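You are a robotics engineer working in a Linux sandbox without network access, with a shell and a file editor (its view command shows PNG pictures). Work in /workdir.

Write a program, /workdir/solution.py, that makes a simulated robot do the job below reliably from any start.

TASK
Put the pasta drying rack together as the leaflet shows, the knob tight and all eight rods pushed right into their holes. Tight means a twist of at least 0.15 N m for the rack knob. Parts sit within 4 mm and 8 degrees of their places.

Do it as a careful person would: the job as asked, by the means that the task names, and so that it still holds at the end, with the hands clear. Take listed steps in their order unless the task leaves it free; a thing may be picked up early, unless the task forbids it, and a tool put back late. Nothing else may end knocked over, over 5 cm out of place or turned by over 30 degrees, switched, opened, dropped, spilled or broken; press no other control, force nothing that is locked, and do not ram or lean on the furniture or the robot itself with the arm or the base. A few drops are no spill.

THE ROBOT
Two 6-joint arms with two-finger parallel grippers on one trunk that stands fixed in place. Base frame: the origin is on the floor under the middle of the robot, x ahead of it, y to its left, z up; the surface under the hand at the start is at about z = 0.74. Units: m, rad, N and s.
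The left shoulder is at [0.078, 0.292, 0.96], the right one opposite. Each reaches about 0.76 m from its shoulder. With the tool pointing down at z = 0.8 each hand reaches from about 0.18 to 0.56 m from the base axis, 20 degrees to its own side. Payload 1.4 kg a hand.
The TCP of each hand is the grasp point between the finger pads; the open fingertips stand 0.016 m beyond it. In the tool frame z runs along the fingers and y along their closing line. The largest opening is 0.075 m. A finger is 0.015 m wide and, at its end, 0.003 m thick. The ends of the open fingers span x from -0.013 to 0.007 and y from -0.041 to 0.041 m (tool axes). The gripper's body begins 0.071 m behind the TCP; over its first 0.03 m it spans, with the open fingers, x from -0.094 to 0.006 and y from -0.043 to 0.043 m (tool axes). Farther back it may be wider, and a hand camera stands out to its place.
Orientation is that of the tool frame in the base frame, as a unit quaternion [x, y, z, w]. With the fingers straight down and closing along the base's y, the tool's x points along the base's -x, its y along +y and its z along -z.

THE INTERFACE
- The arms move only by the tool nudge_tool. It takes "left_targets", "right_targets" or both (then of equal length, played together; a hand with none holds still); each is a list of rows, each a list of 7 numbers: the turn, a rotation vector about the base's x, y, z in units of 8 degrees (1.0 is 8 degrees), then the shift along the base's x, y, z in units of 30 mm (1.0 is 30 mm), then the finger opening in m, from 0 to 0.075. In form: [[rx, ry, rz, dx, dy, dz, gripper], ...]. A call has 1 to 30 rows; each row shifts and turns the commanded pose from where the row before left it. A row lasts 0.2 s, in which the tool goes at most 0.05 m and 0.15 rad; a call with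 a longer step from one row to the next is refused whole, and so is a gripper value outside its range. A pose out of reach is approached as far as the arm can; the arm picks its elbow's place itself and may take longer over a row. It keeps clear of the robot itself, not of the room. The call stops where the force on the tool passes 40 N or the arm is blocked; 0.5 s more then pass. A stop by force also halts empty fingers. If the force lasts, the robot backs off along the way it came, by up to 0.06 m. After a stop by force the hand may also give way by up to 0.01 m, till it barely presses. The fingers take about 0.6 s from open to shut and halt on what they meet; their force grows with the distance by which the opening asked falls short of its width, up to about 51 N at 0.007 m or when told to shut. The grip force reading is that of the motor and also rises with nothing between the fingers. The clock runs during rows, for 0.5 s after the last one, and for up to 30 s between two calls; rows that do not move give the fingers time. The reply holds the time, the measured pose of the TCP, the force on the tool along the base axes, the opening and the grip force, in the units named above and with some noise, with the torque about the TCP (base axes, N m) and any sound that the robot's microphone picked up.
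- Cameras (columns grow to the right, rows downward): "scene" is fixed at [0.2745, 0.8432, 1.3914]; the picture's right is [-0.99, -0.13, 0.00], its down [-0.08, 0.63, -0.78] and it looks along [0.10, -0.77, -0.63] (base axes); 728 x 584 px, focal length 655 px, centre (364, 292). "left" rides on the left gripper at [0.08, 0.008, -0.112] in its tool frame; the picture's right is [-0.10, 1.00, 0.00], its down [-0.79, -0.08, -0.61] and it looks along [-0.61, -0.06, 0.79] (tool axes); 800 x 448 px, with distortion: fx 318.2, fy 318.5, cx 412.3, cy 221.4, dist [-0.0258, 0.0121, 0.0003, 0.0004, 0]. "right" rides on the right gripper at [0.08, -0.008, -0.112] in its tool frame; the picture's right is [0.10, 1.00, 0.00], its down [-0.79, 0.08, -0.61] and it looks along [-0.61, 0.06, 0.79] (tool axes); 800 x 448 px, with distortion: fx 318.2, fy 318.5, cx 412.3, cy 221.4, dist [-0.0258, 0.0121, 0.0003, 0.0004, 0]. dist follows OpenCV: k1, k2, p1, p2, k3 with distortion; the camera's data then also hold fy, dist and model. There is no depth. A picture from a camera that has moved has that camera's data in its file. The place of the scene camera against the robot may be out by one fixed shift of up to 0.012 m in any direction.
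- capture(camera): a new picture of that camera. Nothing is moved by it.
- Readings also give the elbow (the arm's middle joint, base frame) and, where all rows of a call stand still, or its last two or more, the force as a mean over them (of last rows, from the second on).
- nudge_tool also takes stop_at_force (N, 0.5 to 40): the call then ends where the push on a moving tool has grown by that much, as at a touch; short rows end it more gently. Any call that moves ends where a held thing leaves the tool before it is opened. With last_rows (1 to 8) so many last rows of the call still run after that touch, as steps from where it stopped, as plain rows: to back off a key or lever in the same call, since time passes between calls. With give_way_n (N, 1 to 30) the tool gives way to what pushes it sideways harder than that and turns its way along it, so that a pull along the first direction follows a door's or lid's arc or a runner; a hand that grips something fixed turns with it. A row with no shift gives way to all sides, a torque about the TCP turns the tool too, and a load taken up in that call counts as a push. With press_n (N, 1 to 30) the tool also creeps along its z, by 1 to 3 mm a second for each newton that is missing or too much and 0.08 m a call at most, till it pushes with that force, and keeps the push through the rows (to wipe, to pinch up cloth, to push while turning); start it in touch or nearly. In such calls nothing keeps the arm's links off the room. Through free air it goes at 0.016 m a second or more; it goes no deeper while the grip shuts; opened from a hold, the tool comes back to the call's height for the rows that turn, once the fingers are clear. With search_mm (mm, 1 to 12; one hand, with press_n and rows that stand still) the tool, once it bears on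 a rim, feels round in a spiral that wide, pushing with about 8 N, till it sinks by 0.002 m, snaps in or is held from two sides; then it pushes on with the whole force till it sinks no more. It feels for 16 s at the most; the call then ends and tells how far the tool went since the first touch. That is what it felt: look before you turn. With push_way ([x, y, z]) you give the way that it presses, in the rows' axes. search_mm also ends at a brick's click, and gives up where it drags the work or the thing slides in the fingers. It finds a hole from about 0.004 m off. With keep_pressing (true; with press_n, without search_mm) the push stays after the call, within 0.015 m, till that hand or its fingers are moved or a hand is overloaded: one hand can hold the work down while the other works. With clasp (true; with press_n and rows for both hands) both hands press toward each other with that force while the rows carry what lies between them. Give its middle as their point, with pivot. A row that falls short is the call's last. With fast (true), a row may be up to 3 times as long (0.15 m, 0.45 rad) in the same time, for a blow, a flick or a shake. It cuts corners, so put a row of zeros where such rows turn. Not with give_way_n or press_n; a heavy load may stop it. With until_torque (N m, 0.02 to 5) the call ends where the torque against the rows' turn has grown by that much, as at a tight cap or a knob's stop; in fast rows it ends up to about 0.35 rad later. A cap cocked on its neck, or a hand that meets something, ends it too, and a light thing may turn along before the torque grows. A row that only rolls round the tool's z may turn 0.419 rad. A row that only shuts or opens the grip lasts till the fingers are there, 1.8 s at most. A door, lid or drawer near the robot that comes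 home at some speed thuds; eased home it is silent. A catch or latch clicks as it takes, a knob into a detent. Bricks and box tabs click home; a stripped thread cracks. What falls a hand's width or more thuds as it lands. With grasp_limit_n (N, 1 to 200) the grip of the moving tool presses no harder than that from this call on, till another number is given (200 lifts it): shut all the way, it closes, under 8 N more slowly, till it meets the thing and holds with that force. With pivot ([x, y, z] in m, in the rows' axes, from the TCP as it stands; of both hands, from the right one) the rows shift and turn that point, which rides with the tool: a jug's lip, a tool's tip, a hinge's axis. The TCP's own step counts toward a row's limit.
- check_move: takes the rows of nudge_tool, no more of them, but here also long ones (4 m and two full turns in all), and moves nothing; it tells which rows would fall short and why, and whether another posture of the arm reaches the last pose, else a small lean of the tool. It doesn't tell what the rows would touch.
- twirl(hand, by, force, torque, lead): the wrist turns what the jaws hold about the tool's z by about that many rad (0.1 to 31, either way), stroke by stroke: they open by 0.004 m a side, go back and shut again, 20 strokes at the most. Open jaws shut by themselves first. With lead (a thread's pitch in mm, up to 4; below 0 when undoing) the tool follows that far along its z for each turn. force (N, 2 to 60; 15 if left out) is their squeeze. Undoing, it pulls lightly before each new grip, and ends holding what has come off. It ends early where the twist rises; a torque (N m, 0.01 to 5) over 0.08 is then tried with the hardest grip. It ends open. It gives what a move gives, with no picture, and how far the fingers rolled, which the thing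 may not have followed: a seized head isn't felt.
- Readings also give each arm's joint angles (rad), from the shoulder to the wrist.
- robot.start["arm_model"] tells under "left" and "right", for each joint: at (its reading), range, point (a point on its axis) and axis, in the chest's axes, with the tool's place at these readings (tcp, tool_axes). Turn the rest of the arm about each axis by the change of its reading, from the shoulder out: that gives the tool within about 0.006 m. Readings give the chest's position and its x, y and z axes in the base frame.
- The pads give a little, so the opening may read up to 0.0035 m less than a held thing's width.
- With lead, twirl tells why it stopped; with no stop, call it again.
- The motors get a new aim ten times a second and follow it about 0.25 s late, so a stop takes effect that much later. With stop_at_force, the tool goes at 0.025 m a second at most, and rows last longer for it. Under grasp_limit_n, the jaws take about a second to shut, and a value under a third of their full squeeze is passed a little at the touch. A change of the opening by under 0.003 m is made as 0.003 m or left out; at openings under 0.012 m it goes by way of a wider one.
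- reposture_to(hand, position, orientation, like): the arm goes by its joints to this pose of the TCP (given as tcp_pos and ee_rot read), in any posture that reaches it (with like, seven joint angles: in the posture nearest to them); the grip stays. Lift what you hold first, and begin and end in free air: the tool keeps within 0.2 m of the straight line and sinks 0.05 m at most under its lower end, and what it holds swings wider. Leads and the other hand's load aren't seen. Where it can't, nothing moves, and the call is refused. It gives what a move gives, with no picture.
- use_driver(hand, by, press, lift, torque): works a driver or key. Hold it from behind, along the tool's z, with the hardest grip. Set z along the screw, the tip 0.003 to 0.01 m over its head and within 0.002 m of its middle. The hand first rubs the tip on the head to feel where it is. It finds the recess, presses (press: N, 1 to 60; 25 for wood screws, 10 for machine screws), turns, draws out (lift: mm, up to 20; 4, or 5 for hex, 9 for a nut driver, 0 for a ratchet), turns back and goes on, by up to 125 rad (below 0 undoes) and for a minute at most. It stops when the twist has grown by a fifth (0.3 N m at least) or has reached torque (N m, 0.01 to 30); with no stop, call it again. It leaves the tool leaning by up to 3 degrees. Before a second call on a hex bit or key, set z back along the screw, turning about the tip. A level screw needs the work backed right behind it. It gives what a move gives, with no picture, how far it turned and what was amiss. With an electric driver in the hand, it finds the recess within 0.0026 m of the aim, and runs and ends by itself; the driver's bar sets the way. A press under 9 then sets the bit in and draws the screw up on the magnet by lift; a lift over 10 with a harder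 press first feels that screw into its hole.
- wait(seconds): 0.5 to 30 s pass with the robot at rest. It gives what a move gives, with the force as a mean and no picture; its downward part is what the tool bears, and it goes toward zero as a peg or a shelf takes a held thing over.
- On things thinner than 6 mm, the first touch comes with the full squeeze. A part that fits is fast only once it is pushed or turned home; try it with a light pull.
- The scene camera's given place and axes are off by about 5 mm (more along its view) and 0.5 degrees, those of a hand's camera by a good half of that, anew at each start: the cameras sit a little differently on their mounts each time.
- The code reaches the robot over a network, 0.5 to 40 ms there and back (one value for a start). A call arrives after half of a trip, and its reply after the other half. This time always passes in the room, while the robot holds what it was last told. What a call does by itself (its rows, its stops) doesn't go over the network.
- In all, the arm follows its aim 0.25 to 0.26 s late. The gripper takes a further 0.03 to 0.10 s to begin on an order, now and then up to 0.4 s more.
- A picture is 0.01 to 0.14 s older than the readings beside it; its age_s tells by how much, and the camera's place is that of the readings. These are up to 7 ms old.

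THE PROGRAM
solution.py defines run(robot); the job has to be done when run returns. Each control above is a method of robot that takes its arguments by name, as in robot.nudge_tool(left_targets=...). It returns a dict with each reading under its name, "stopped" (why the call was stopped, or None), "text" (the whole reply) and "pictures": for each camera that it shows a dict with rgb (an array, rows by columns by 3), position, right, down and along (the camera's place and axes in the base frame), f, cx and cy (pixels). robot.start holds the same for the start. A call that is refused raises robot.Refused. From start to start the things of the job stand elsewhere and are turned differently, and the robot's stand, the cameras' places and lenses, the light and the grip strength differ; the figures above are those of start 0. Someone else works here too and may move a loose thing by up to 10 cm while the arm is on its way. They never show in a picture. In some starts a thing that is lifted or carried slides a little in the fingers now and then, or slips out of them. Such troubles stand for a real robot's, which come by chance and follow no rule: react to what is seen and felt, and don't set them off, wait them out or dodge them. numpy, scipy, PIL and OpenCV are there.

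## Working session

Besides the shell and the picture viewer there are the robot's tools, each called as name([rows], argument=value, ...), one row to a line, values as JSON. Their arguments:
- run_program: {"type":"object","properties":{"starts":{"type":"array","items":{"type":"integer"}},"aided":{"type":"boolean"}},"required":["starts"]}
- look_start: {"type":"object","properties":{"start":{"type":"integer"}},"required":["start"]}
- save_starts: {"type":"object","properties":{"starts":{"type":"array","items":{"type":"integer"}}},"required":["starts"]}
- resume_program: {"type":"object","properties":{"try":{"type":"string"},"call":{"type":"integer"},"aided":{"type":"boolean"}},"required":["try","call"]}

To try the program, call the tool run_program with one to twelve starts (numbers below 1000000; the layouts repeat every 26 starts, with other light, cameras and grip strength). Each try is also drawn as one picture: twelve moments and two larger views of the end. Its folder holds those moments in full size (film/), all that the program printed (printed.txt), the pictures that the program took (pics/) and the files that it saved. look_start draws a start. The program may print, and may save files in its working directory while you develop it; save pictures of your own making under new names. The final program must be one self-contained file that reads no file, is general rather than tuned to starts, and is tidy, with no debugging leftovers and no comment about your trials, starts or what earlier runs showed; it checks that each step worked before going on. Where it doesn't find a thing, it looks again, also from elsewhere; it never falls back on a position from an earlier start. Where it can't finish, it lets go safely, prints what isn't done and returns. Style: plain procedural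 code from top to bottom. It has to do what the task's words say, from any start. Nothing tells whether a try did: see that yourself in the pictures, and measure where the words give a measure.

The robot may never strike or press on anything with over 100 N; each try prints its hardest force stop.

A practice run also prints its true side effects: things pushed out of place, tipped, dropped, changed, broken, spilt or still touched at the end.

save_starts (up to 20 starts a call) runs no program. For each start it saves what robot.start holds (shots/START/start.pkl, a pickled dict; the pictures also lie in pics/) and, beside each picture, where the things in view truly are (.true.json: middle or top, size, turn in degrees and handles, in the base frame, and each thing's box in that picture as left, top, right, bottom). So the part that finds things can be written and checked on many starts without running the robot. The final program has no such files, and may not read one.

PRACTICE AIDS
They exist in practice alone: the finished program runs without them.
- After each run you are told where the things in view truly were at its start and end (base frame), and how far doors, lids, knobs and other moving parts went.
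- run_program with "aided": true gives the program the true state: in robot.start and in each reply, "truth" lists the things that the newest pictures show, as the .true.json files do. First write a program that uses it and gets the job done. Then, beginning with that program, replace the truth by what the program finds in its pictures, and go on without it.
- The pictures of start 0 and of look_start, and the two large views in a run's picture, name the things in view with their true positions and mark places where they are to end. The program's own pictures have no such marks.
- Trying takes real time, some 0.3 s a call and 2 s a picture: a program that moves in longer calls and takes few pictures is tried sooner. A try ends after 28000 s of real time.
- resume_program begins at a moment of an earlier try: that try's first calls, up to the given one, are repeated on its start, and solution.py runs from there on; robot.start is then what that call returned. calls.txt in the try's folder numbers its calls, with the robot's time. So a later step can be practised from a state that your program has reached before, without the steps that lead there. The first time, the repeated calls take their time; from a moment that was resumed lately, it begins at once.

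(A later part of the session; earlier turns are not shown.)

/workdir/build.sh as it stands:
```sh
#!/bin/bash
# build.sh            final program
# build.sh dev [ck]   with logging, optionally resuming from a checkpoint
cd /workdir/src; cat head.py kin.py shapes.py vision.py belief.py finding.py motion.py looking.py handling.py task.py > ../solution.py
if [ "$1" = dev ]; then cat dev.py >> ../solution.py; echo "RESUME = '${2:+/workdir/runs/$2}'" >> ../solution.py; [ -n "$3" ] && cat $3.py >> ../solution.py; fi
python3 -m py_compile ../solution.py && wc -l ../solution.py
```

```bash
cd /workdir; sed -n 596,641p runs/049_start139/log.txt | cut -c1-220; ./build.sh; cat solution.py | sed -n 1,700p
```

```text
[559 823s|2048]   move left miss [-0.8 -0.2 -0.2] F[0.2, 0.0, 0.1] M0.04 w8.5 | r2 [-0.3  0.7 -4.5] r6 [-0.4 -0.4 -5.4]
[560 824s|2051]   move left miss [-0.9  3.6 -0.3] F[-1.2, 2.6, -1.3] M-0.06 w8.5 right miss [ 0.  -3.7  0.3] F[-1.6, -2.7, -0.9] M0.01 w8.5 | r2 [-1.   1.1  0.4] r6 [0.1 0.5 0.3]
[561 825s|2056]   move left miss [-0.8  1.5  1.2] F[-2.2, 2.2, -0.2] M-0.06 w8.5 right miss [ 1.7 -1.8  0. ] F[-2.0, -1.9, -1.0] M0.01 w8.5 | r2 [0.8 0.5 8.5] r6 [-0.2  2.1  8.2]
[562 827s|2059]   move left miss [-0.7  0.5  0.5] F[-2.5, 3.7, 0.7] M0.06 w8.5 right miss [ 1.3 -0.7 -0.5] F[1.9, -1.6, -0.4] M-0.04 w8.5 | r2 [0.2 1.  8.9] r6 [-0.5  1.7  8.5]
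[563 828s|2062]   move left miss [-0.8 -8.4 -0. ] F[-3.5, 2.6, -0.9] M-0.03 w8.5 right miss [-0.4  5.3 -0.1] F[1.6, -1.7, 1.5] M-0.02 w8.5 | r2 [ 2.4  2.1 18.5] r6 [ 1.4 -1.3 14.8]
[564 829s|2066]   move left miss [ 0.5 -0.5  0.6] F[-2.7, 8.7, -1.0] M-0.06 w8.5 right miss [ 1.3 -0.7  0.4] F[-2.1, -6.7, -1.9] M-0.03 w8.5 | r2 [ 1.8 -1.  20. ] r6 [ 1.2  1.7 15.1]
[565 830s|2069]   move left miss [1.2 0.6 0.5] F[-3.5, 10.7, -0.3] M-0.06 w8.5 right miss [ 1.3 -1.2  0.4] F[-0.6, -8.6, -0.1] M0.00 w8.5 | r2 [ 1.1 -1.7 20.4] r6 [ 0.9  2.1 14.9]
[566 831s|2073]   move left miss [1.5 0.8 0.3] F[-1.8, 12.3, 0.2] M-0.01 w8.5 right miss [ 2.3 -0.9 -0.4] F[2.0, -7.4, 4.0] M-0.01 w8.5 | r2 [ 0.7 -2.1 20.6] r6 [ 0.   2.8 15.1]
[567 832s|2077]   move left miss [0.9 0.5 0.9] F[1.8, 1.4, 2.4] M0.01 w8.5 right miss [ 1.  -1.6 -1.1] F[-0.8, -3.9, -2.6] M0.00 w8.5 | r2 [ 1.6 -0.8 21.1] r6 [-0.6  1.3 14.6]
[570 835s|2081]   see left r2 0.85/1.8 RE 0.81/1.7 GR 0.72/1.4 PO 0.78/2.3 KN 0.87/0.8 r8 0.84/1.9 r3 0.80/3.2 | 
[571 835s|2084]   see right r6 0.84/1.8 RE 0.92/1.2 GR 0.86/1.6 PO 0.80/1.2 KN 0.92/1.3 r7 0.75/1.2 r4 0.89/1.3 | 
[571 835s|2084]   check_rods r4 18.9 off 3.9 | r8 18.5 off 4.4 | r3 17.7 off 3.8 | r7 19.6 off 4.8 | r2 18.4 off 3.7 | r6 18.8 off 2.8
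[571 835s|2084] STEP
[572 835s|2085]   see scene LO 0.96/0.8 GR 0.94/0.3 r1 0.88/0.0 r4 0.91/0.4 r5 0.84/0.1 r6 0.84/0.3 r7 0.78/0.5 | 
[572 835s|2085]   see scene  | 
[572 835s|2085] TURN_RACK 1.5706126347791838
[573 840s|2090] TAKE_HOLD right KN [-0. -0.  2.] [135.9  62.1 -59.9]
[575 842s|2093]   see right KN 0.97/1.2 GR 0.94/0.6 r6 0.85/0.6 SP 0.84/0.7 RE 0.99/0.6 | 
[579 847s|2100]   grip right 30.2
[580 853s|2116]   move right miss [-0.4  1.3 -0. ] F[-1.3, -3.8, -2.0] M0.18 w30.2 | 
[581 854s|2118]   grip right 51.2
[583 856s|2121]   see right GR 0.90/1.8 RE 0.99/1.8 KN 0.89/1.7 SP 0.73/1.8 r6 0.38/3.4 r8 0.88/1.1 r3 0.94/2.3 | 
[583 856s|2121] STEP
[584 856s|2123]   see scene LO 0.98/0.2 UP 0.97/0.2 PO 0.75/0.3 RE 0.96/0.3 GR 0.95/0.3 r1 0.91/0.1 r2 0.65/0.6 r4 0.84/0.3 r6 0.75/0.4 r7 0.81/0.3 r8 0.87/0.3 | 
[584 856s|2123]   see scene  | 
[584 856s|2123] PICK r1 
[585 862s|2129] TAKE_HOLD left r1 [ -7.5   0.  -25.7] [ 0. 70.  0.]
[587 865s|2133]   see left r1 0.90/0.5 PO 0.82/0.6 LO 0.95/0.7 UP 0.90/0.7 | 
[590 869s|2138]   grip left 8.5
[592 871s|2140]   see left r1 0.87/0.5 PO 0.81/0.3 LO 0.95/0.4 UP 0.93/0.4 | 
[592 871s|2140] STEP
[593 871s|2143]   see scene LO 0.98/0.2 UP 0.97/0.2 PO 0.72/0.2 RE 0.94/0.2 GR 0.88/0.2 KN 0.90/0.2 r2 0.62/0.5 r3 0.91/0.2 r4 0.86/0.2 r5 0.91/0.0 r6 0.58/0.3 r7 0.83/0.2 r8 0.86/0.2 | 
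[593 871s|2143]   see scene  | 
[593 871s|2143] PICK r5 
[594 875s|2150] TAKE_HOLD right r5 [ -7.5   0.  -25.7] [ 0. 70.  0.]
[596 877s|2154]   see right r5 0.90/1.5 | 
[599 881s|2161]   grip right 8.5
[601 882s|2164]   see right r5 0.92/0.7 | 
[601 882s|2164] STEP
[602 882s|2166]   see scene LO 0.98/0.1 UP 0.98/0.1 PO 0.67/0.1 RE 0.96/0.1 GR 0.87/0.2 KN 0.89/0.1 r2 0.61/0.2 r3 0.91/0.2 r4 0.86/0.1 r6 0.53/0.1 r7 0.82/0.1 r8 0.85/0.2 | 
[602 882s|2166]   see scene  | 
[602 882s|2166] PUSH_PAIR
[603 887s|2173]   move left miss [ 0.3  0.2 -0.6] F[-1.2, 0.4, 0.9] M0.03 w8.4 | r1 [ -0.9  -0.9 -25.3]
[604 887s|2174]   see left r1 0.25/0.0 GR 0.64/0.7 PO 0.82/0.4 r8 0.73/0.4 r7 0.56/0.5 | r1 [ -0.7  -0.6 -25.3]
[604 887s|2175]   search_in_hand (np.False_, '[-22.    0.1  16. ] [ -0.  -69.4   0.1]')
[605 887s|2178]   see left r1 0.23/0.0 GR 0.69/0.4 PO 0.83/0.4 LO 0.77/0.6 UP 0.77/0.6 r8 0.60/0.1 r7 0.58/0.6 r6 0.00/0.8 | r1 [ -0.7  -0.5 -25. ]
2699 ../solution.py
"""Puts the pasta drying rack together as its leaflet shows."""

from functools import lru_cache
from itertools import product

import cv2
import numpy as np
from scipy.linalg import block_diag, eigh
from scipy.spatial import ConvexHull
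from scipy.spatial.distance import cdist
from scipy.spatial.transform import Rotation

# ---------------------------------------------------------------- geometry

UP = np.array([0.0, 0.0, 1.0])
SIDE = {"left": 1.0, "right": -1.0}
OTHER = {"left": "right", "right": "left"}


def unit(v):
    v = np.asarray(v, float)
    return v / max(np.linalg.norm(v), 1e-12)


def cross(a, b):
    return a[..., [1, 2, 0]] * b[..., [2, 0, 1]] - a[..., [2, 0, 1]] * b[..., [1, 2, 0]]


def turn(vec):
    return cv2.Rodrigues(np.asarray(vec, float))[0]


def turn_vector(R):
    return Rotation.from_matrix(R[:3, :3]).as_rotvec()


def about(axis, angle):
    """A turn about the x, y or z axis. Like the poses and the arms' kinematics, it also takes whole arrays."""
    R = np.zeros(np.shape(angle) + (3, 3))
    i, j = (axis + 1) % 3, (axis + 2) % 3
    R[..., axis, axis] = 1
    R[..., i, i] = R[..., j, j] = np.cos(angle)
    R[..., j, i] = np.sin(angle)
    R[..., i, j] = -R[..., j, i]
    return R


def rx(angle):
    return about(0, angle)


def ry(angle):
    return about(1, angle)


def rz(angle):
    return about(2, angle)


def pose(p=(0, 0, 0), R=np.eye(3)):
    T = np.zeros(max(np.shape(p)[:-1], R.shape[:-2], key=len) + (4, 4))
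    T[..., :3, :3], T[..., :3, 3], T[..., 3, 3] = R, p, 1
    return T


def inv(T):
    return pose(-T[:3, :3].T @ T[:3, 3], T[:3, :3].T)


def apply(T, points):
    return np.asarray(points, float) @ T[:3, :3].T + T[:3, 3]


def shifted(T, d):
    return pose(T[..., :3, 3] + d, T[..., :3, :3])


def backed(T, distance):
    return shifted(T, -distance * T[..., :3, 2])


def swung(T, centre, angle):
    """A pose turned about the upright line through a centre."""
    return pose(centre, rz(angle)) @ pose(-centre) @ T


def displaced(T, step):
    """A pose shifted and turned about its own origin, along the base's axes."""
    return pose(T[:3, 3] + step[:3], turn(step[3:]) @ T[:3, :3])


def step_between(A, B):
    return np.concatenate([B[:3, 3] - A[:3, 3], turn_vector(B[:3, :3] @ A[:3, :3].T)])


def wrap(a, period=2 * np.pi):
    return (a + period / 2) % period - period / 2


def tool_axes(heading, lean, roll=0.0):
    """Fingers leaning from straight down towards the heading, closing level."""
    return rz(heading) @ ry(-lean) @ np.diag([-1.0, 1.0, -1.0]) @ rz(roll)


# ---------------------------------------------------------------- the arms

LOW = np.array([-2.583, -1.535, 0.035, -1.535, 0.035, -2.059])
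HIGH = np.array([3.019, 2.059, 3.054, 1.535, 3.106, 2.059])
UPPER_ARM, FOREARM, WRIST, HAND, HAND_OFFSET = 0.264, np.array([0.245, 0.06]), 0.074, 0.1663, 0.044
STRAIGHT = np.arctan2(FOREARM[1], FOREARM[0])
FLANGE = np.array([[0.0, 0, 1], [0, 1, 0], [-1, 0, 0]])


def arm_base(hand):
    return np.array([0.06, 0.3 * SIDE[hand], 0.96])


def bearing(hand, point):
    return np.arctan2(point[1] - arm_base(hand)[1], point[0] - arm_base(hand)[0])


def chain(hand, q):
    """Points and axes of the six joints, and the tool's pose."""
    s, q = SIDE[hand], np.asarray(q)
    R = rz(-s * q[..., 0])
    points, axes = [arm_base(hand) + 0 * R[..., 0]], [-s * R[..., 2]]
    points.append(points[0] + 0.02 * R[..., 0])
    axes += [R[..., 1]] * 3
    R = R @ ry(q[..., 1])
    points.append(points[1] + UPPER_ARM * R[..., 2])
    R = R @ ry(q[..., 2] - np.pi / 2)
    points.append(points[2] + FOREARM[0] * R[..., 0] + FOREARM[1] * R[..., 2])
    R = R @ ry(q[..., 3])
    points.append(points[3] + WRIST * R[..., 0])
    axes.append(s * R[..., 2])
    R = R @ rz(s * (q[..., 4] - np.pi / 2))
    points.append(points[4])
    axes.append(-s * R[..., 0])
    R = R @ rx(-s * q[..., 5]) @ FLANGE
    return np.stack(points, -2), np.stack(axes, -2), pose(points[4] + HAND * R[..., 2] + HAND_OFFSET * R[..., 0], R)


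def forward(hand, q):
    return chain(hand, q)[2]


def jacobian(hand, q, point=(0, 0, 0)):
    """How a point that rides with the tool, and the tool's turn, follow the joints."""
    points, axes, T = chain(hand, q)
    return np.vstack([cross(axes, apply(T, point) - points).T, axes.T])


def limit_room(q):
    return np.minimum(q - LOW, HIGH - q).min(-1)


def solve_arm(hand, T):
    """Joint angles for a tool pose and the room (rad) left to the nearest limit; below 0: out of reach."""
    s = SIDE[hand]
    w = T[..., :3, 3] - HAND * T[..., :3, 2] - HAND_OFFSET * T[..., :3, 0] - arm_base(hand)
    swing = np.arctan2(w[..., 1], w[..., 0])
    M = rz(-swing) @ T[..., :3, :3] @ FLANGE.T
    pitch = np.arctan2(-M[..., 2, 0], M[..., 0, 0])
    yaw = np.arcsin(np.clip(M[..., 1, 0], -1, 1))
    roll = np.arctan2(-M[..., 1, 2], M[..., 1, 1])
    r = np.hypot(w[..., 0], w[..., 1]) - 0.02 - WRIST * np.cos(pitch)
    z = w[..., 2] + WRIST * np.sin(pitch)
    fore = np.linalg.norm(FOREARM)
    c = (r * r + z * z - UPPER_ARM ** 2 - fore ** 2) / (2 * UPPER_ARM * fore)
    bend = np.arccos(np.clip(c, -1, 1))
    shoulder = np.arctan2(r, z) - np.arctan2(fore * np.sin(bend), UPPER_ARM + fore * np.cos(bend))
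    elbow = bend + STRAIGHT
    q = np.stack([-s * swing, shoulder, elbow, wrap(pitch - shoulder - elbow + np.pi / 2), np.pi / 2 + s * yaw, -s * roll], -1)
    return q, np.minimum(limit_room(q), 3 * (1 - c))


# ---------------------------------------------------------------- shapes of the parts

TABLE = 0.74
HUB_HALF, ROD_HALF = 0.0293, 0.07
POST_SHOULDER, POST_COLLAR, POST_NECK, POST_HEAD, POST_END = -0.1077, 0.0419, 0.0985, 0.1227, 0.135


def solid(corners):
    """The half-spaces of a convex body, repeated to a fixed count."""
    planes = ConvexHull(np.array(corners, float)).equations
    return np.resize(planes[np.unique(planes.round(5) + 0.0, axis=0, return_index=True)[1]], (10, 4))


def ring(half, z, angle=0.0, count=4):
    a = angle + (np.arange(count) + 0.5) * 2 * np.pi / count
    r = half / np.cos(np.pi / count)
    return np.column_stack([r * np.cos(a), r * np.sin(a), np.full(count, z)])


def new_shape(colour, boxes):
    return {"colour": colour, "boxes": np.array(boxes, float), "edges": [], "solids": [], "lathe": []}


def add_edge(shape, a, b, normal_1, normal_2):
    a, b = np.array(a, float), np.array(b, float)
    count = max(1, int(np.linalg.norm(b - a) / 0.0035))
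    for i in range(count):
        shape["edges"].append(np.concatenate([a + (b - a) * (i + 1) / (count + 1), unit(b - a), unit(normal_1), unit(normal_2)]))


def add_rim(shape, corners, face, bevel=0.0, hole=False):
    """The edges round a flat face, or round a hole in it."""
    for a, b in zip(corners, np.roll(corners, -1, 0)):
        add_edge(shape, a, b, face, face if hole else unit((a + b) / 2 - corners.mean(0)) + bevel * face)


def add_block(shape, half, bottom, top, angle=0.0, ends=(True, True)):
    low, high = ring(half, bottom, angle), ring(half, top, angle)
    shape["solids"].append(solid(np.vstack([low, high])))
    for i in range(4):
        R = rz(angle + i * np.pi / 2)
        add_edge(shape, low[i], high[i], R[:, 0], R[:, 1])
    if ends[0]:
        add_rim(shape, low, -UP)
    if ends[1]:
        add_rim(shape, high, UP)


def add_lathe(shape, profile):
    """A turned surface, from (radius, height) pairs that run upwards."""
    for (r0, z0), (r1, z1) in zip(profile, profile[1:]):
        count = max(1, int(np.hypot(r1 - r0, z1 - z0) / 0.003))
        for f in (np.arange(count) + 0.5) / count:
            shape["lathe"].append([r0 + f * (r1 - r0), z0 + f * (z1 - z0), *unit([z1 - z0, r0 - r1])])


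def finished(shape):
    shape["edges"] = np.reshape(shape["edges"], (-1, 12))
    shape["lathe"] = np.reshape(shape["lathe"], (-1, 4))
    shape["solids"] = np.array(shape["solids"])
    balls = []
    for box in shape["boxes"]:
        radius = box[3:].min()
        spans = [np.linspace(radius - h, h - radius, int(np.ceil(h / radius * 1.2 - 0.3))) for h in box[3:]]
        balls += [[box[0] + x, box[1] + y, box[2] + z, radius] for x in spans[0] for y in spans[1] for z in spans[2]]
    shape["balls"] = np.array(balls)
    return shape


def hub_shape(colour, bore):
    shape = new_shape(colour, [[0, 0, 0, HUB_HALF, HUB_HALF, 0.012]])
    add_block(shape, HUB_HALF, -0.012, 0.012)
    for s in (-1, 1):
        add_rim(shape, ring(bore, s * 0.012), s * UP, hole=True)
    for k in range(4):
        R = rz(k * np.pi / 2) @ ry(np.pi / 2)
        add_rim(shape, ring(0.0062, HUB_HALF, count=12) @ R.T, R[:, 2], hole=True)
    return finished(shape)


def spacer_shape():
    shape = new_shape("white", [[0, 0, 0, 0.014, 0.014, 0.017]])
    add_block(shape, 0.014, -0.017, 0.017)
    for s in (-1, 1):
        add_rim(shape, ring(0.0086, s * 0.017), s * UP, hole=True)
    return finished(shape)


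def knob_shape():
    shape = new_shape("brown", [[0, 0, 0, 0.016, 0.016, 0.016]])
    add_lathe(shape, [(0.014, z) for z in np.linspace(-0.016, -0.002, 8)])
    add_lathe(shape, [(0.016 * np.cos(a) ** 0.8, 0.0055 + 0.0105 * np.sign(a) * np.abs(np.sin(a)) ** 0.8) for a in np.linspace(-0.3, 1.5, 14)])
    add_rim(shape, ring(0.014, -0.016, count=32), -UP)
    shape["solids"].append(solid(np.vstack([ring(0.0125, -0.016, count=8), ring(0.0125, 0.011, count=8)])))
    return finished(shape)


def bar_shape(notch_up):
    shape = new_shape("wood", [[0, 0, 0, 0.12, 0.02, 0.014]])
    w, h, n, c = 0.02, 0.014, 0.0203, 0.002
    arm = [(0.07, h), (0.12, -0.002), (0.12, -h)]
    half = [(n, 0), (n, h - c), (n + c, h)] + arm if notch_up else arm + [(n + c, -h), (n, c - h), (n, 0)]
    profile = np.array(half + [(-x, z) for x, z in half[::-1]])
    ahead = np.roll(profile, -1, 0)
    normals = [unit([a[1] - b[1], 0, b[0] - a[0]]) for a, b in zip(profile, ahead)]
    for i, (a, b) in enumerate(zip(profile, ahead)):
        for s in (-1, 1):
            add_edge(shape, (a[0], s * w, a[1]), (b[0], s * w, b[1]), normals[i], (0, s, 0))
        if abs(a[0]) != 0.07:
            add_edge(shape, (a[0], -w, a[1]), (a[0], w, a[1]), normals[i], normals[i - 1])
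    far = -h if notch_up else h
    for s in (-1, 1):
        shape["solids"].append(solid([(s * x, y, z) for x, z in half + [(n, far)] for y in (-w, w)]))
    shape["solids"].append(solid([(x, y, z) for x in (-n - c, n + c) for y in (-w, w) for z in (0, far)]))
    add_rim(shape, ring(0.0083, 0 if notch_up else h), UP, hole=True)
    return finished(shape)


def post_shape():
    shape = new_shape("wood", [[0, 0, -0.0328, 0.013, 0.013, 0.0745], [0, 0, 0, 0.008, 0.008, POST_END]])
    add_block(shape, 0.008, 0.002 - POST_END, POST_SHOULDER, ends=(True, False))
    add_rim(shape, ring(0.006, -POST_END), -UP, bevel=1.0)
    add_block(shape, 0.013, POST_SHOULDER, POST_COLLAR)
< truncated lines 347-421 >
..., from its tint relative to the table's.

    The loose maps also take in what lies in shade, in glare or in the light thrown back by a coloured neighbour."""
    u, v, light = tint[..., 0], tint[..., 1], tint[..., 2]
    warm = ramp(u, 0.25, 0.45) * ramp(v, -0.22, -0.12) * ramp(v, 0.3, 0.2)
    pale = ramp(u, 0.04, 0.12) * ramp(u, 0.48, 0.38) * ramp(np.abs(v), 0.12, 0.06)
    maps = {"red": ramp(v, -0.15, -0.3) * ramp(u, 0.4, 0.6),
            "green": ramp(v, 0.18, 0.35) * ramp(u, 0.5, 0.3),
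            "wood": warm * ramp(v, -0.01, 0.035) * ramp(light, -1.1, -0.6),
            "brown": warm * ramp(v, 0.06, 0.02) * ramp(light, 0.2, -0.2),
            "white": pale * ramp(light, -0.5, -0.2),
            "table": ramp(np.abs(u), 0.14, 0.07) * ramp(np.abs(v), 0.1, 0.05) * ramp(np.abs(light), 0.9, 0.6),
            "loose red": ramp(v, -0.07, -0.18) * ramp(u, 0.25, 0.45),
            "loose green": ramp(v, 0.08, 0.18) * ramp(u, 0.45, 0.28),
            "loose wood": warm * ramp(v, -0.01, 0.035) * ramp(light, -2.3, -1.7),
            "loose brown": ramp(u, 0.2, 0.4) * ramp(v, -0.16, -0.08) * ramp(v, 0.22, 0.14) * ramp(light, 0.55, 0.15),
            "loose white": pale * ramp(light, -0.7, -0.3)}
    return {name: m.astype(np.float32) for name, m in maps.items()}


def outline(shape, eye):
    """The edge samples that face an eye in the shape's frame: point, tangent, way out, and whether on the silhouette."""
    E = shape["edges"]
    sight = eye - E[:, :3]
    sight /= np.linalg.norm(sight, axis=1, keepdims=True)
    facing = np.column_stack([(sight * E[:, 6:9]).sum(1), (sight * E[:, 9:12]).sum(1)])
    keep = facing.max(1) > 0.12
    X, tangent, out, rim = E[keep, :3], E[keep, 3:6], (E[:, 6:9] + E[:, 9:12])[keep], facing[keep].min(1) < 0.06
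    r, z, nr, nz = shape["lathe"].T
    c = (r + nz / nr * (z - eye[2])) / (np.hypot(eye[0], eye[1]) + 1e-9)
    ok = np.abs(c) < 0.95
    for s in (-1, 1) if ok.any() else ():
        a = np.arctan2(eye[1], eye[0]) + s * np.arccos(c[ok])
        P = np.column_stack([r[ok] * np.cos(a), r[ok] * np.sin(a), z[ok]])
        normal = np.column_stack([nr[ok] * np.cos(a), nr[ok] * np.sin(a), nz[ok]])
        along = np.cross(normal, eye - P)
        X, out, rim = np.vstack([X, P]), np.vstack([out, normal]), np.concatenate([rim, np.ones(len(P), bool)])
        tangent = np.vstack([tangent, along / np.linalg.norm(along, axis=1, keepdims=True)])
    return X, tangent, out, rim


def behind_solids(P, solids, grow):
    """Which points are hidden by convex bodies, all in the camera's frame."""
    slope = solids[:, :, :3] @ P.T
    t = (grow - solids[:, :, 3:]) / np.where(np.abs(slope) < 1e-9, 1e-9, slope)
    enter = np.where(slope <= -1e-9, t, 0).max(1)
    leave = np.where(slope > -1e-9, t, 1).min(1)
    return (np.maximum(enter, 0) < np.minimum(leave, 1)).any(0)


def behind_balls(P, balls):
    reach = np.linalg.norm(P, axis=1) + 1e-9
    along = balls[:, :3] @ P.T / reach
    aside = (balls[:, :3] ** 2).sum(1)[:, None] - along ** 2
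    return ((aside < balls[:, 3:] ** 2) & (along > 0.01) & (along < reach)).any(0)


def edge_samples(pic, shape, T, solids, balls):
    """The visible edge samples of a shape whose pose in the camera's frame is T."""
    X, tangent, out, rim = outline(shape, inv(T)[:3, 3])
    P = apply(T, X)
    uv = project(pic, P)
    along = project(pic, P + 1e-3 * tangent @ T[:3, :3].T) - uv
    size = np.linalg.norm(along, axis=1) + 1e-9
    keep = in_frame(pic, P, uv) & (size * P[:, 2] > 2e-4 * pic["f"])
    keep[keep] = ~behind_solids(P[keep], shape["solids"] @ inv(T), -2e-4)
    keep[keep] = ~(behind_solids(P[keep], solids, 0.001) | behind_balls(P[keep], balls))
    normal = np.column_stack([along[:, 1], -along[:, 0]]) / size[:, None]
    outward = ((project(pic, P + 1e-3 * out @ T[:3, :3].T) - uv) * normal).sum(1)
    normal[outward < 0] *= -1
    return {"X": X[keep], "uv": uv[keep], "normal": normal[keep], "rim": rim[keep], "weight": np.minimum(1, 0.7 * size[keep])}


def find_edges(pic, colour, S, reach):
    """Adds to each sample the four likeliest edges along its normal: their offsets and merits."""
    count = len(S["uv"])
    k = np.arange(-reach - 4, reach + 4.1, 0.5)
    along = np.column_stack([-S["normal"][:, 1], S["normal"][:, 0]])
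    at = S["uv"][:, None, None] + k[:, None] * S["normal"][:, None, None] + np.arange(-2, 3)[:, None, None] * along[:, None, None]
    at = at.reshape(count * 5, len(k), 2).astype(np.float32)
    profile = cv2.remap(pic["smooth"], at, None, cv2.INTER_CUBIC, borderMode=cv2.BORDER_REPLICATE).reshape(count, 5, -1, 3).mean(1)
    likeness = lookup(pic["maps"]["loose " + colour], at).reshape(count, 5, -1).mean(1)
    slope = np.pad(np.linalg.norm(profile[:, 2:] - profile[:, :-2], axis=2), ((0, 0), (1, 1)))
    mid, before, after = slope[:, 8:-8], slope[:, 7:-9], slope[:, 9:-7]
    inside, outside = np.maximum(likeness[:, 3:-13], likeness[:, 5:-11]), likeness[:, 14:-2]
    as_rim = (0.05 + 0.95 * inside) * (1 - 0.5 * outside)
    as_crease = 0.05 + 0.55 * np.minimum(1, 2 * np.minimum(inside, outside) + 0.5 * np.maximum(inside, outside))
    merit = ((mid > before) & (mid >= after)) * mid ** 2 / (mid ** 2 + 25) * np.where(S["rim"][:, None], as_rim, as_crease)
    offset = k[8:-8] + 0.25 * (after - before) / np.maximum(2 * mid - before - after, 1e-6) + 0.15 * S["rim"][:, None]
    best = np.argsort(-merit, 1)[:, :4]
    S["offset"], S["merit"] = np.take_along_axis(offset, best, 1), np.take_along_axis(merit, best, 1)


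def edge_rows(pic, S, T):
    """How far each sample lies along its normal under the pose T, and how that changes with a twist of the shape."""
    P = apply(T, S["X"])
    uv = project(pic, P)
    g = np.column_stack([((project(pic, P + 1e-5 * T[:3, i]) - uv) * S["normal"]).sum(1) for i in range(3)]) / 1e-5
    return ((uv - S["uv"]) * S["normal"]).sum(1), np.hstack([g, np.cross(S["X"], g)])


def match_edges(S, now, spread):
    """For each sample, the way to its edge and the trust in that."""
    gap = S["offset"] - now[:, None]
    w = S["merit"] * np.exp(-0.5 * (gap / np.reshape(spread, (-1, 1))) ** 2)
    total = w.sum(1)
    return (w * gap).sum(1) / np.maximum(total, 1e-9), np.minimum(total, 1) * total / (total + 0.05)


# ---------------------------------------------------------------- what is known: one Kalman filter for arms, cameras and parts

STIFFNESS = np.array([80.0, 80.0, 80.0, 10.0, 10.0, 10.0])
OFFSET, FLEX, PLAY, BACKLASH, SLACK, TRIM, STAND, MOUNT = (slice(0, 6), slice(6, 12), slice(12, 18), slice(18, 24),
                                                           slice(24, 30), slice(30, 33), slice(33, 39), slice(39, 45))
SLACK_SIZE = np.array([0.8, 0.5, 0.5, 1.1, 1.1, 1.1]) * 1e-3
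ARM_ERRORS = 1e-3 * np.concatenate([np.zeros(6), [0, 0.8, 0.5, 7, 7, 0], [0, 0, 0, 1, 2, 0], [-2.5, -0.4, -0.1, -0.1, -0.6, -0.5], np.zeros(21)])
ARM_DOUBT = 1e-3 * np.concatenate([[15, 15, 15, 55, 50, 50], [0.5, 0.7, 1, 5, 6, 3], [0, 0, 0, 1.5, 1.5, 1], [1.2, 0.4, 0.3, 0.5, 0.5, 0.5],
                                   1e3 * SLACK_SIZE, [5, 5, 5], [2.5, 2.5, 2.5, 12, 12, 5], [2.5, 2.5, 4.5, 6, 6, 6]])
LINK_CENTRES = np.array([[0, 1, 0, 0, 0, 0], [0, 0.5, 0.5, 0, 0, 0], [0, 0, 0.5, 0.5, 0, 0], [0, 0, 0, 0.3, 0.7, 0], [0, 0, 0, 0, 1, 0], [0, 0, 0, 0, 1, 0]])
LINK_WEIGHTS = np.triu(np.tile(9.81 * np.array([0, 1.24, 0.85, 0.46, 0.35, 0.55]), (6, 1)))
NAMES = ["scene"] + list(SHAPES)
SLOT = {hand: slice(45 * i, 45 * i + 45) for i, hand in enumerate(SIDE)}
SLOT.update({name: slice(90 + 6 * i, 96 + 6 * i) for i, name in enumerate(NAMES)})
SIZE = 90 + 6 * len(NAMES)

ARMS = {}
THINGS = {}
WORLD = {}


def moved(T, twist):
    return T @ pose(twist[:3], turn(twist[3:]))


def skew(v):
    return np.array([[0, -v[2], v[1]], [v[2], 0, -v[0]], [-v[1], v[0], 0]])


def adjoint(T):
    A = np.zeros((6, 6))
    A[:3, :3] = A[3:, 3:] = T[:3, :3]
    A[:3, 3:] = skew(T[:3, 3]) @ T[:3, :3]
    return A


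def arm_doubt(hand):
    """The covariance of an arm's error figures; its trim about cancels what the others do to the fingertips over the table."""
    T = pose([0.38, 0.2 * SIDE[hand], 0.85], tool_axes(-0.3 * SIDE[hand], 0))
    A = np.eye(45)
    A[TRIM, OFFSET] = -jacobian(hand, solve_arm(hand, T)[0])[:3]
    A[TRIM, STAND][:, 3:] = skew(T[:3, 3] - arm_base(hand))
    return A @ np.diag(ARM_DOUBT ** 2) @ A.T


def error_terms(hand, q):
    """The matrix that turns an arm's error figures into the difference between true and read joint angles.

    The trim is a fixed shift of the TCP that the joints make up, which takes much of them where the elbow is nearly straight."""
    points, axes, T = chain(hand, q)
    centres = LINK_CENTRES @ points + np.array([0, 0, 0, 0, 0.03, 0.09])[:, None] * T[..., None, :3, 2]
    torque = cross(LINK_WEIGHTS @ centres - LINK_WEIGHTS.sum(1)[:, None] * points, axes)[..., 2] + ARMS[hand]["load"]
    J = np.concatenate([cross(axes, T[..., None, :3, 3] - points), axes], -1)
    one = np.ones_like(torque)
    terms = [np.eye(6) * d[..., None] for d in (one, torque - [0, 9, 4.2, 0, 0, 0], np.tanh(torque / 0.06), one * ARMS[hand]["way"], one)]
    return np.concatenate(terms + [np.linalg.solve(J @ J.swapaxes(-1, -2) + 1e-4 * np.eye(6), J[..., :3])], -1)


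def true_joints(hand, q=None):
    q = ARMS[hand]["q"] if q is None else q
    return q + error_terms(hand, q) @ ARMS[hand]["errors"][:33]


def readings_for(hand, true):
    """The joint readings that go with true joint angles."""
    q = true = np.asarray(true)
    for _ in range(25):
        miss = true - true_joints(hand, q)
        q = np.maximum(q + miss, [-9, -9, STRAIGHT + 0.25, -9, -9, -9])
        if np.abs(miss).max() < 2e-4:
            break
    return q


def stand_pose(hand):
    return moved(pose(arm_base(hand)), ARMS[hand]["errors"][STAND]) @ pose(-arm_base(hand))


def tool_state(hand):
    """The true pose of the tool, and its twist in the base frame for each figure of the filter."""
    q, stand = ARMS[hand]["q"], stand_pose(hand)
    terms = error_terms(hand, q)
    points, axes, T = chain(hand, q + terms @ ARMS[hand]["errors"][:33])
    J = np.zeros((6, SIZE))
    J[:, SLOT[hand]][:, :33] = adjoint(stand) @ np.vstack([cross(points, axes).T, axes.T]) @ terms
    J[:, SLOT[hand]][:, STAND] = adjoint(pose(arm_base(hand)))
    return stand @ T, J


def tool_pose(hand):
    return stand_pose(hand) @ forward(hand, true_joints(hand))


def joints_for(hand, T):
    """The true joint angles for poses of the tool, and the room left to the limits of these and of their readings."""
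    true, room = solve_arm(hand, inv(stand_pose(hand)) @ T)
    inward = np.maximum(0.0, rz(-SIDE[hand] * true[..., 0])[..., 0] @ -ARMS[hand]["errors"][TRIM]) / 0.129
    read_bend = np.maximum(0.3, 1.24 * np.sqrt(inward))
    spare = true[..., 2] - STRAIGHT - read_bend - inward / read_bend
    room = np.array(np.minimum(np.where(room < 0, room, limit_room(true)), 0.04 + np.minimum(spare, 0.25 * spare)))
    close = (room > 0) & (limit_room(true) < 0.35)
    room[close] = np.minimum(room[close], limit_room(2 * true[close] - true_joints(hand, true[close])))
    return true, room


def state(name):
    """The pose of a hand or a thing, and its twist in the base frame for each figure of the filter."""
    if name in SIDE:
        return tool_state(name)
    thing = THINGS[name]
    T, J = state(thing["parent"]) if thing["parent"] else (np.eye(4), np.zeros((6, SIZE)))
    T = T @ thing["T"]
    J[:, SLOT[name]] += adjoint(T)
    return T, J


def where(name):
    if name in SIDE:
        return tool_pose(name)
    parent = THINGS[name]["parent"]
    return where(parent) @ THINGS[name]["T"] if parent else THINGS[name]["T"].copy()


def mount_pose(hand):
    return moved(ARMS[hand]["mount"], ARMS[hand]["errors"][MOUNT])


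def camera_state(pic):
    if pic["camera"] == "scene":
        return state("scene")
    hand = pic["camera"]
    T, J = tool_state(hand)
    T = T @ mount_pose(hand)
    J[:, SLOT[hand]][:, MOUNT] += adjoint(T)
    return T, J


def known():
    return [name for name in SHAPES if name in THINGS]


def missing():
    return [name for name in SHAPES if name not in THINGS]


def carrier(name):
    """The hand that carries a thing, or None."""
    while name and name not in SIDE:
        name = THINGS[name]["parent"]
    return name


def loosen(name, doubt, frame=None):
    """Adds doubt about a thing's pose: three shifts and three turns in a frame, or about its middle along the base's axes."""
    T = where(name)
    A = adjoint(inv(T) @ (pose(T[:3, 3]) if frame is None else frame))
    WORLD["P"][SLOT[name], SLOT[name]] += A @ np.diag(np.square(doubt)) @ A.T


def put(name, T, doubt, parent=None):
    """Starts afresh on a thing, at the pose T in its parent's frame."""
    THINGS[name] = {"T": T.copy(), "parent": parent}
    WORLD["P"][SLOT[name], :] = WORLD["P"][:, SLOT[name]] = 0
    loosen(name, doubt)


def hand_over(name, parent):
    """From now on the thing moves with another parent; what is known about it is kept."""
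    T, J = state(name)
    base, K = state(parent) if parent else (np.eye(4), 0)
    A, P = adjoint(inv(T)) @ (J - K), WORLD["P"]
    rows = A @ P
    P[SLOT[name], :], P[:, SLOT[name]] = rows, rows.T
    P[SLOT[name], SLOT[name]] = rows @ A.T
    THINGS[name] = {"T": inv(base) @ T, "parent": parent}


def relabel(name, T):
    """Gives a part the pose T, in which it looks the same as before."""
    S = inv(where(name)) @ T
    A, P = adjoint(inv(S)), WORLD["P"]
    THINGS[name]["T"] = THINGS[name]["T"] @ S
    P[SLOT[name], :] = A @ P[SLOT[name], :]
    P[:, SLOT[name]] = P[:, SLOT[name]] @ A.T


def forget(name):
    """A part is no longer where it was, and neither is anything that sat on it."""
    for child in [child for child in known() if THINGS[child]["parent"] == name]:
        forget(child)
    del THINGS[name]
    WORLD["rack"] = [part for part in WORLD["rack"] if part != name]
    WORLD["holes"] = {hole: rod for hole, rod in WORLD["holes"].items() if rod != name}
    WORLD["home"] = WORLD["home"] & set(WORLD["holes"])
    WORLD["tight"] = WORLD["tight"] and name != KNOB


def snapshot():
    return {hand: ARMS[hand]["errors"] for hand in SIDE}, {name: thing["T"] for name, thing in THINGS.items()}


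def restore(saved, change=np.zeros(SIZE)):
    for hand, errors in saved[0].items():
        ARMS[hand]["errors"] = errors + change[SLOT[hand]]
    for name, T in saved[1].items():
        THINGS[name]["T"] = moved(T, change[SLOT[name]])


def note_joints(hand, q):
    """Takes in new joint readings; the part of the arm's error that follows no rule fades as the joints move."""
    arm, P = ARMS[hand], WORLD["P"]
    step = q - arm["q"]
    arm["way"] = np.clip(arm["way"] + step / 0.003, -1, 1)
    arm["q"] = q
    keep = np.exp(-np.abs(step).sum() / 1.2)
    index = np.arange(SIZE)[SLOT[hand]][SLACK]
    arm["errors"] = arm["errors"].copy()
    arm["errors"][SLACK] *= keep
```

```bash
cd /workdir; ls runs/049_start139/ov | tail -120 | head -60; ls runs/049_start139/pics | wc -l; sed -n 1,140p src/task.py
```

```text
287_right.jpg
288_scene.jpg
290_right.jpg
292_left.jpg
293_right.jpg
295_left.jpg
296_right.jpg
300_left.jpg
301_right.jpg
302_scene.jpg
305_left.jpg
310_right.jpg
328_right.jpg
344_right.jpg
360_right.jpg
376_right.jpg
383_right.jpg
387_right.jpg
390_left.jpg
391_scene.jpg
394_right.jpg
401_right.jpg
402_scene.jpg
405_left.jpg
411_left.jpg
412_scene.jpg
415_right.jpg
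421_right.jpg
422_scene.jpg
424_left.jpg
425_left.jpg
427_right.jpg
428_right.jpg
430_left.jpg
431_right.jpg
434_left.jpg
435_right.jpg
448_left.jpg
449_right.jpg
450_scene.jpg
453_right.jpg
460_right.jpg
461_scene.jpg
464_left.jpg
471_left.jpg
472_scene.jpg
475_right.jpg
481_right.jpg
482_scene.jpg
484_left.jpg
485_left.jpg
487_right.jpg
488_right.jpg
490_left.jpg
491_right.jpg
494_left.jpg
495_right.jpg
508_left.jpg
509_right.jpg
510_scene.jpg
470


# ---------------------------------------------------------------- the foot, the post and what goes on it

RIMS = {UPPER: [0.0105], POST: [0.0245, 0.009], RED: [0.079, 0.055], SPACER: [0.0552, 0.031], GREEN: [0.0215], KNOB: [0.0092]}
OVER_RIM = 0.0065
UNDERSIDE = {UPPER: 0.014, POST: POST_END, RED: 0.012, SPACER: 0.017, GREEN: 0.012, KNOB: 0.016}
KNOB_STARTED = 0.0085


def blockers():
    """The loose parts that lie where the foot has to go."""
    lower_bar = part_boxes(LOWER, WORLD["site"])
    return [name for name in loose() if name != LOWER and clearance(name, where(name), lower_bar if name == UPPER else foot_boxes()) < 0.012]


def choose_site():
    """Picks the rack's place: within easy reach of both arms, with room to turn, and with few parts to clear away."""
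    options, lower_bar = [], where(LOWER)[:3, 3]
    for x, y, yaw in product(np.arange(0.36, 0.56, 0.01), np.arange(-0.12, 0.121, 0.01), (np.pi / 4, -np.pi / 4)):
        WORLD["site"] = pose([x, y, TABLE + 0.014], rz(yaw))
        room = min(box_distance(WORLD["site"][:3, 3], fixture_boxes(), 0.2) - 0.02, x - WORLD["table"][0] + 0.005) - FOOT_RADIUS
        cost = ((x - 0.41) / 0.05) ** 2 + (y / 0.045) ** 2 + 250 * max(-room, 0) + np.linalg.norm(lower_bar - WORLD["site"][:3, 3])
        options.append((cost + 0.7 * len(blockers()), WORLD["site"]))
    WORLD["site"] = min(options, key=lambda option: option[0])[1]


def out_of_reach_later():
    """The parts that can be got at now, but not once the rack stands."""
    names = [name for name in STACK[1:] if name in loose() and not can_take(name, job_of(name)["boxes"])]
    return [name for name in names if can_take(name, obstacles([name])) or name != POST and np.isfinite(plan_drawing(name)[0])]


def shake_rack(shift, tilt):
    """Adds doubt about the rack after a touch: its foot may have slid, and its post may lean in its loose seat."""
    loosen(LOWER, [shift, shift, 0, 0, 0, 8 * shift])
    if POST in WORLD["rack"]:
        loosen(POST, [0.0002, 0.0002, 0, tilt, tilt, 0.004], pose(apply(where(POST), [0, 0, -0.12])))


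def relocate_rack(pic, poses):
    """Tries other poses for the foot, with all that stands on it, and takes the one with which the picture agrees best, if it agrees well."""
    parts, saved, fits = WORLD["rack"] + list(WORLD["holes"].values()), snapshot(), []
    for T in poses:
        THINGS[LOWER]["T"] = T
        scores = list(fit_picture(pic, parts)[0].values()) or [0.0]
        fits.append((np.sum(scores) - 0.5 * len(scores), np.mean(scores), where(LOWER)))
        restore(saved)
    _, score, T = max(fits, key=lambda fit: fit[0])
    if score > 0.72:
        THINGS[LOWER]["T"] = WORLD["site"] = T
        measure(pic, parts)
    return score > 0.72


def off_seat(name):
    """How a part lies against its seat: sideways, in height and in angle."""
    step = step_between(nearest_turn(name, seat(name)), where(name))
    return np.hypot(step[0], step[1]), step[2], np.linalg.norm(step[3:])


def seated(name):
    aside, height, angle = off_seat(name)
    return aside < 0.003 and abs(height) < (KNOB_STARTED if name == KNOB else 0.0025) and angle < (0.25 if name == KNOB else 0.11)


def join_rack(name):
    """From now on a part counts as being in its seat, with the little play that it has there."""
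    if name != LOWER:
        under, T = SEAT[name][0], nearest_turn(name, seat(name))
        lift = np.clip(off_seat(name)[1], 0, KNOB_STARTED) if name == KNOB else 0
        put(name, inv(where(under)) @ shifted(T, lift * UP), [0.0002, 0.0002, 0.001 if name == KNOB else 0.0002, 0.002, 0.002, 0.025], under)
    WORLD["rack"].append(name)


def lay_lower_bar():
    set_down(LOWER, WORLD["site"])
    if np.linalg.norm((where(LOWER) - WORLD["site"])[:2, 3]) > 0.015:
        raise Setback("the %s has not come to lie at its site" % LOWER)
    join_rack(LOWER)


def underside(name):
    """The middle of a held part's lower face, in the tool frame."""
    return apply(THINGS[name]["T"], -UNDERSIDE[name] * np.sign(where(name)[2, 2]) * UP)


def over_seat(name, height):
    """The tool's pose at which a held part is at a height over its seat."""
    return tool_for(name, shifted(nearest_turn(name, seat(name)), height * UP))


def fine_aim(name, height):
    return over_seat(name, height), underside(name), allowing(0.0005, 0.0022, 0.014)


def gets_past(name, rim):
    """Lowers a held part past a rim, and tells whether it got there.

    On the foot, a part that has caught is pressed down lightly with a push that leans to each corner in turn, so that its bevel slides in."""
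    hand, on_foot = carrier(name), name in (UPPER, POST)
    step = fine_step(hand, *fine_aim(name, rim - (0.002 if on_foot else 0.005)))[1]
    follow({hand: timed(hand, true_joints(hand) + [0 * step, step], 0.12)}, False)
    for corner in ((0, 0, 0), (1, 1, 0), (-1, -1, 0), (1, -1, 0), (-1, 1, 0), (0, 0, 0)) if on_foot else ():
        if off_seat(name)[1] > rim - 0.0005:
            way = seat(name)[:3, :3] @ corner
            force = 0.8 * way - 2.5 * UP
            push = np.append(force, np.cross(tool_pose(hand)[:3, :3] @ underside(name), force))
            follow({hand: reached(hand, [shifted(over_seat(name, rim), 0.001 * way)] * 3)}, False, {hand: push})
    return off_seat(name)[1] < rim


def fit_on(name):
    """Lowers a held part onto the rack, guided by both hands' cameras, and lets it go in its seat.

    Its rims are the heights over the seat below which it is past an edge that it can catch on."""
    hand, under, guides = carrier(name), SEAT[name][0], WORLD["rack"][2:] or list(WORLD["rack"])

    def take_view(anew):
        point = seat(name)[:3, 3] + (RIMS[name][0] + OVER_RIM - UNDERSIDE[name]) * UP
        watch(OTHER[hand], [name, GREEN if name == KNOB else under], point, reached(hand, [over_seat(name, 0.0)]), anew)

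    def look_twice():
        if max(*look(OTHER[hand], [name, *guides])[1:], *check_hold(name, guides)) < AGREES:
            raise Setback("the %s is not where it was" % under)

    def line_up(height, views):
        go_straight(hand, over_seat(name, height), 0.2, not ARMS[hand]["push"].any())
        for view in range(views):
            if view:
                take_view(True)
            for _ in range(3):
                look_twice()
                if fine_step(hand, *fine_aim(name, height))[0] < 1.4:
                    break
                settle({hand: fine_aim(name, height)}, 3)

    stand_back(OTHER[hand])
    shake_rack(0.002, 0.003)
    carry(name, job_of(name), guides)
```

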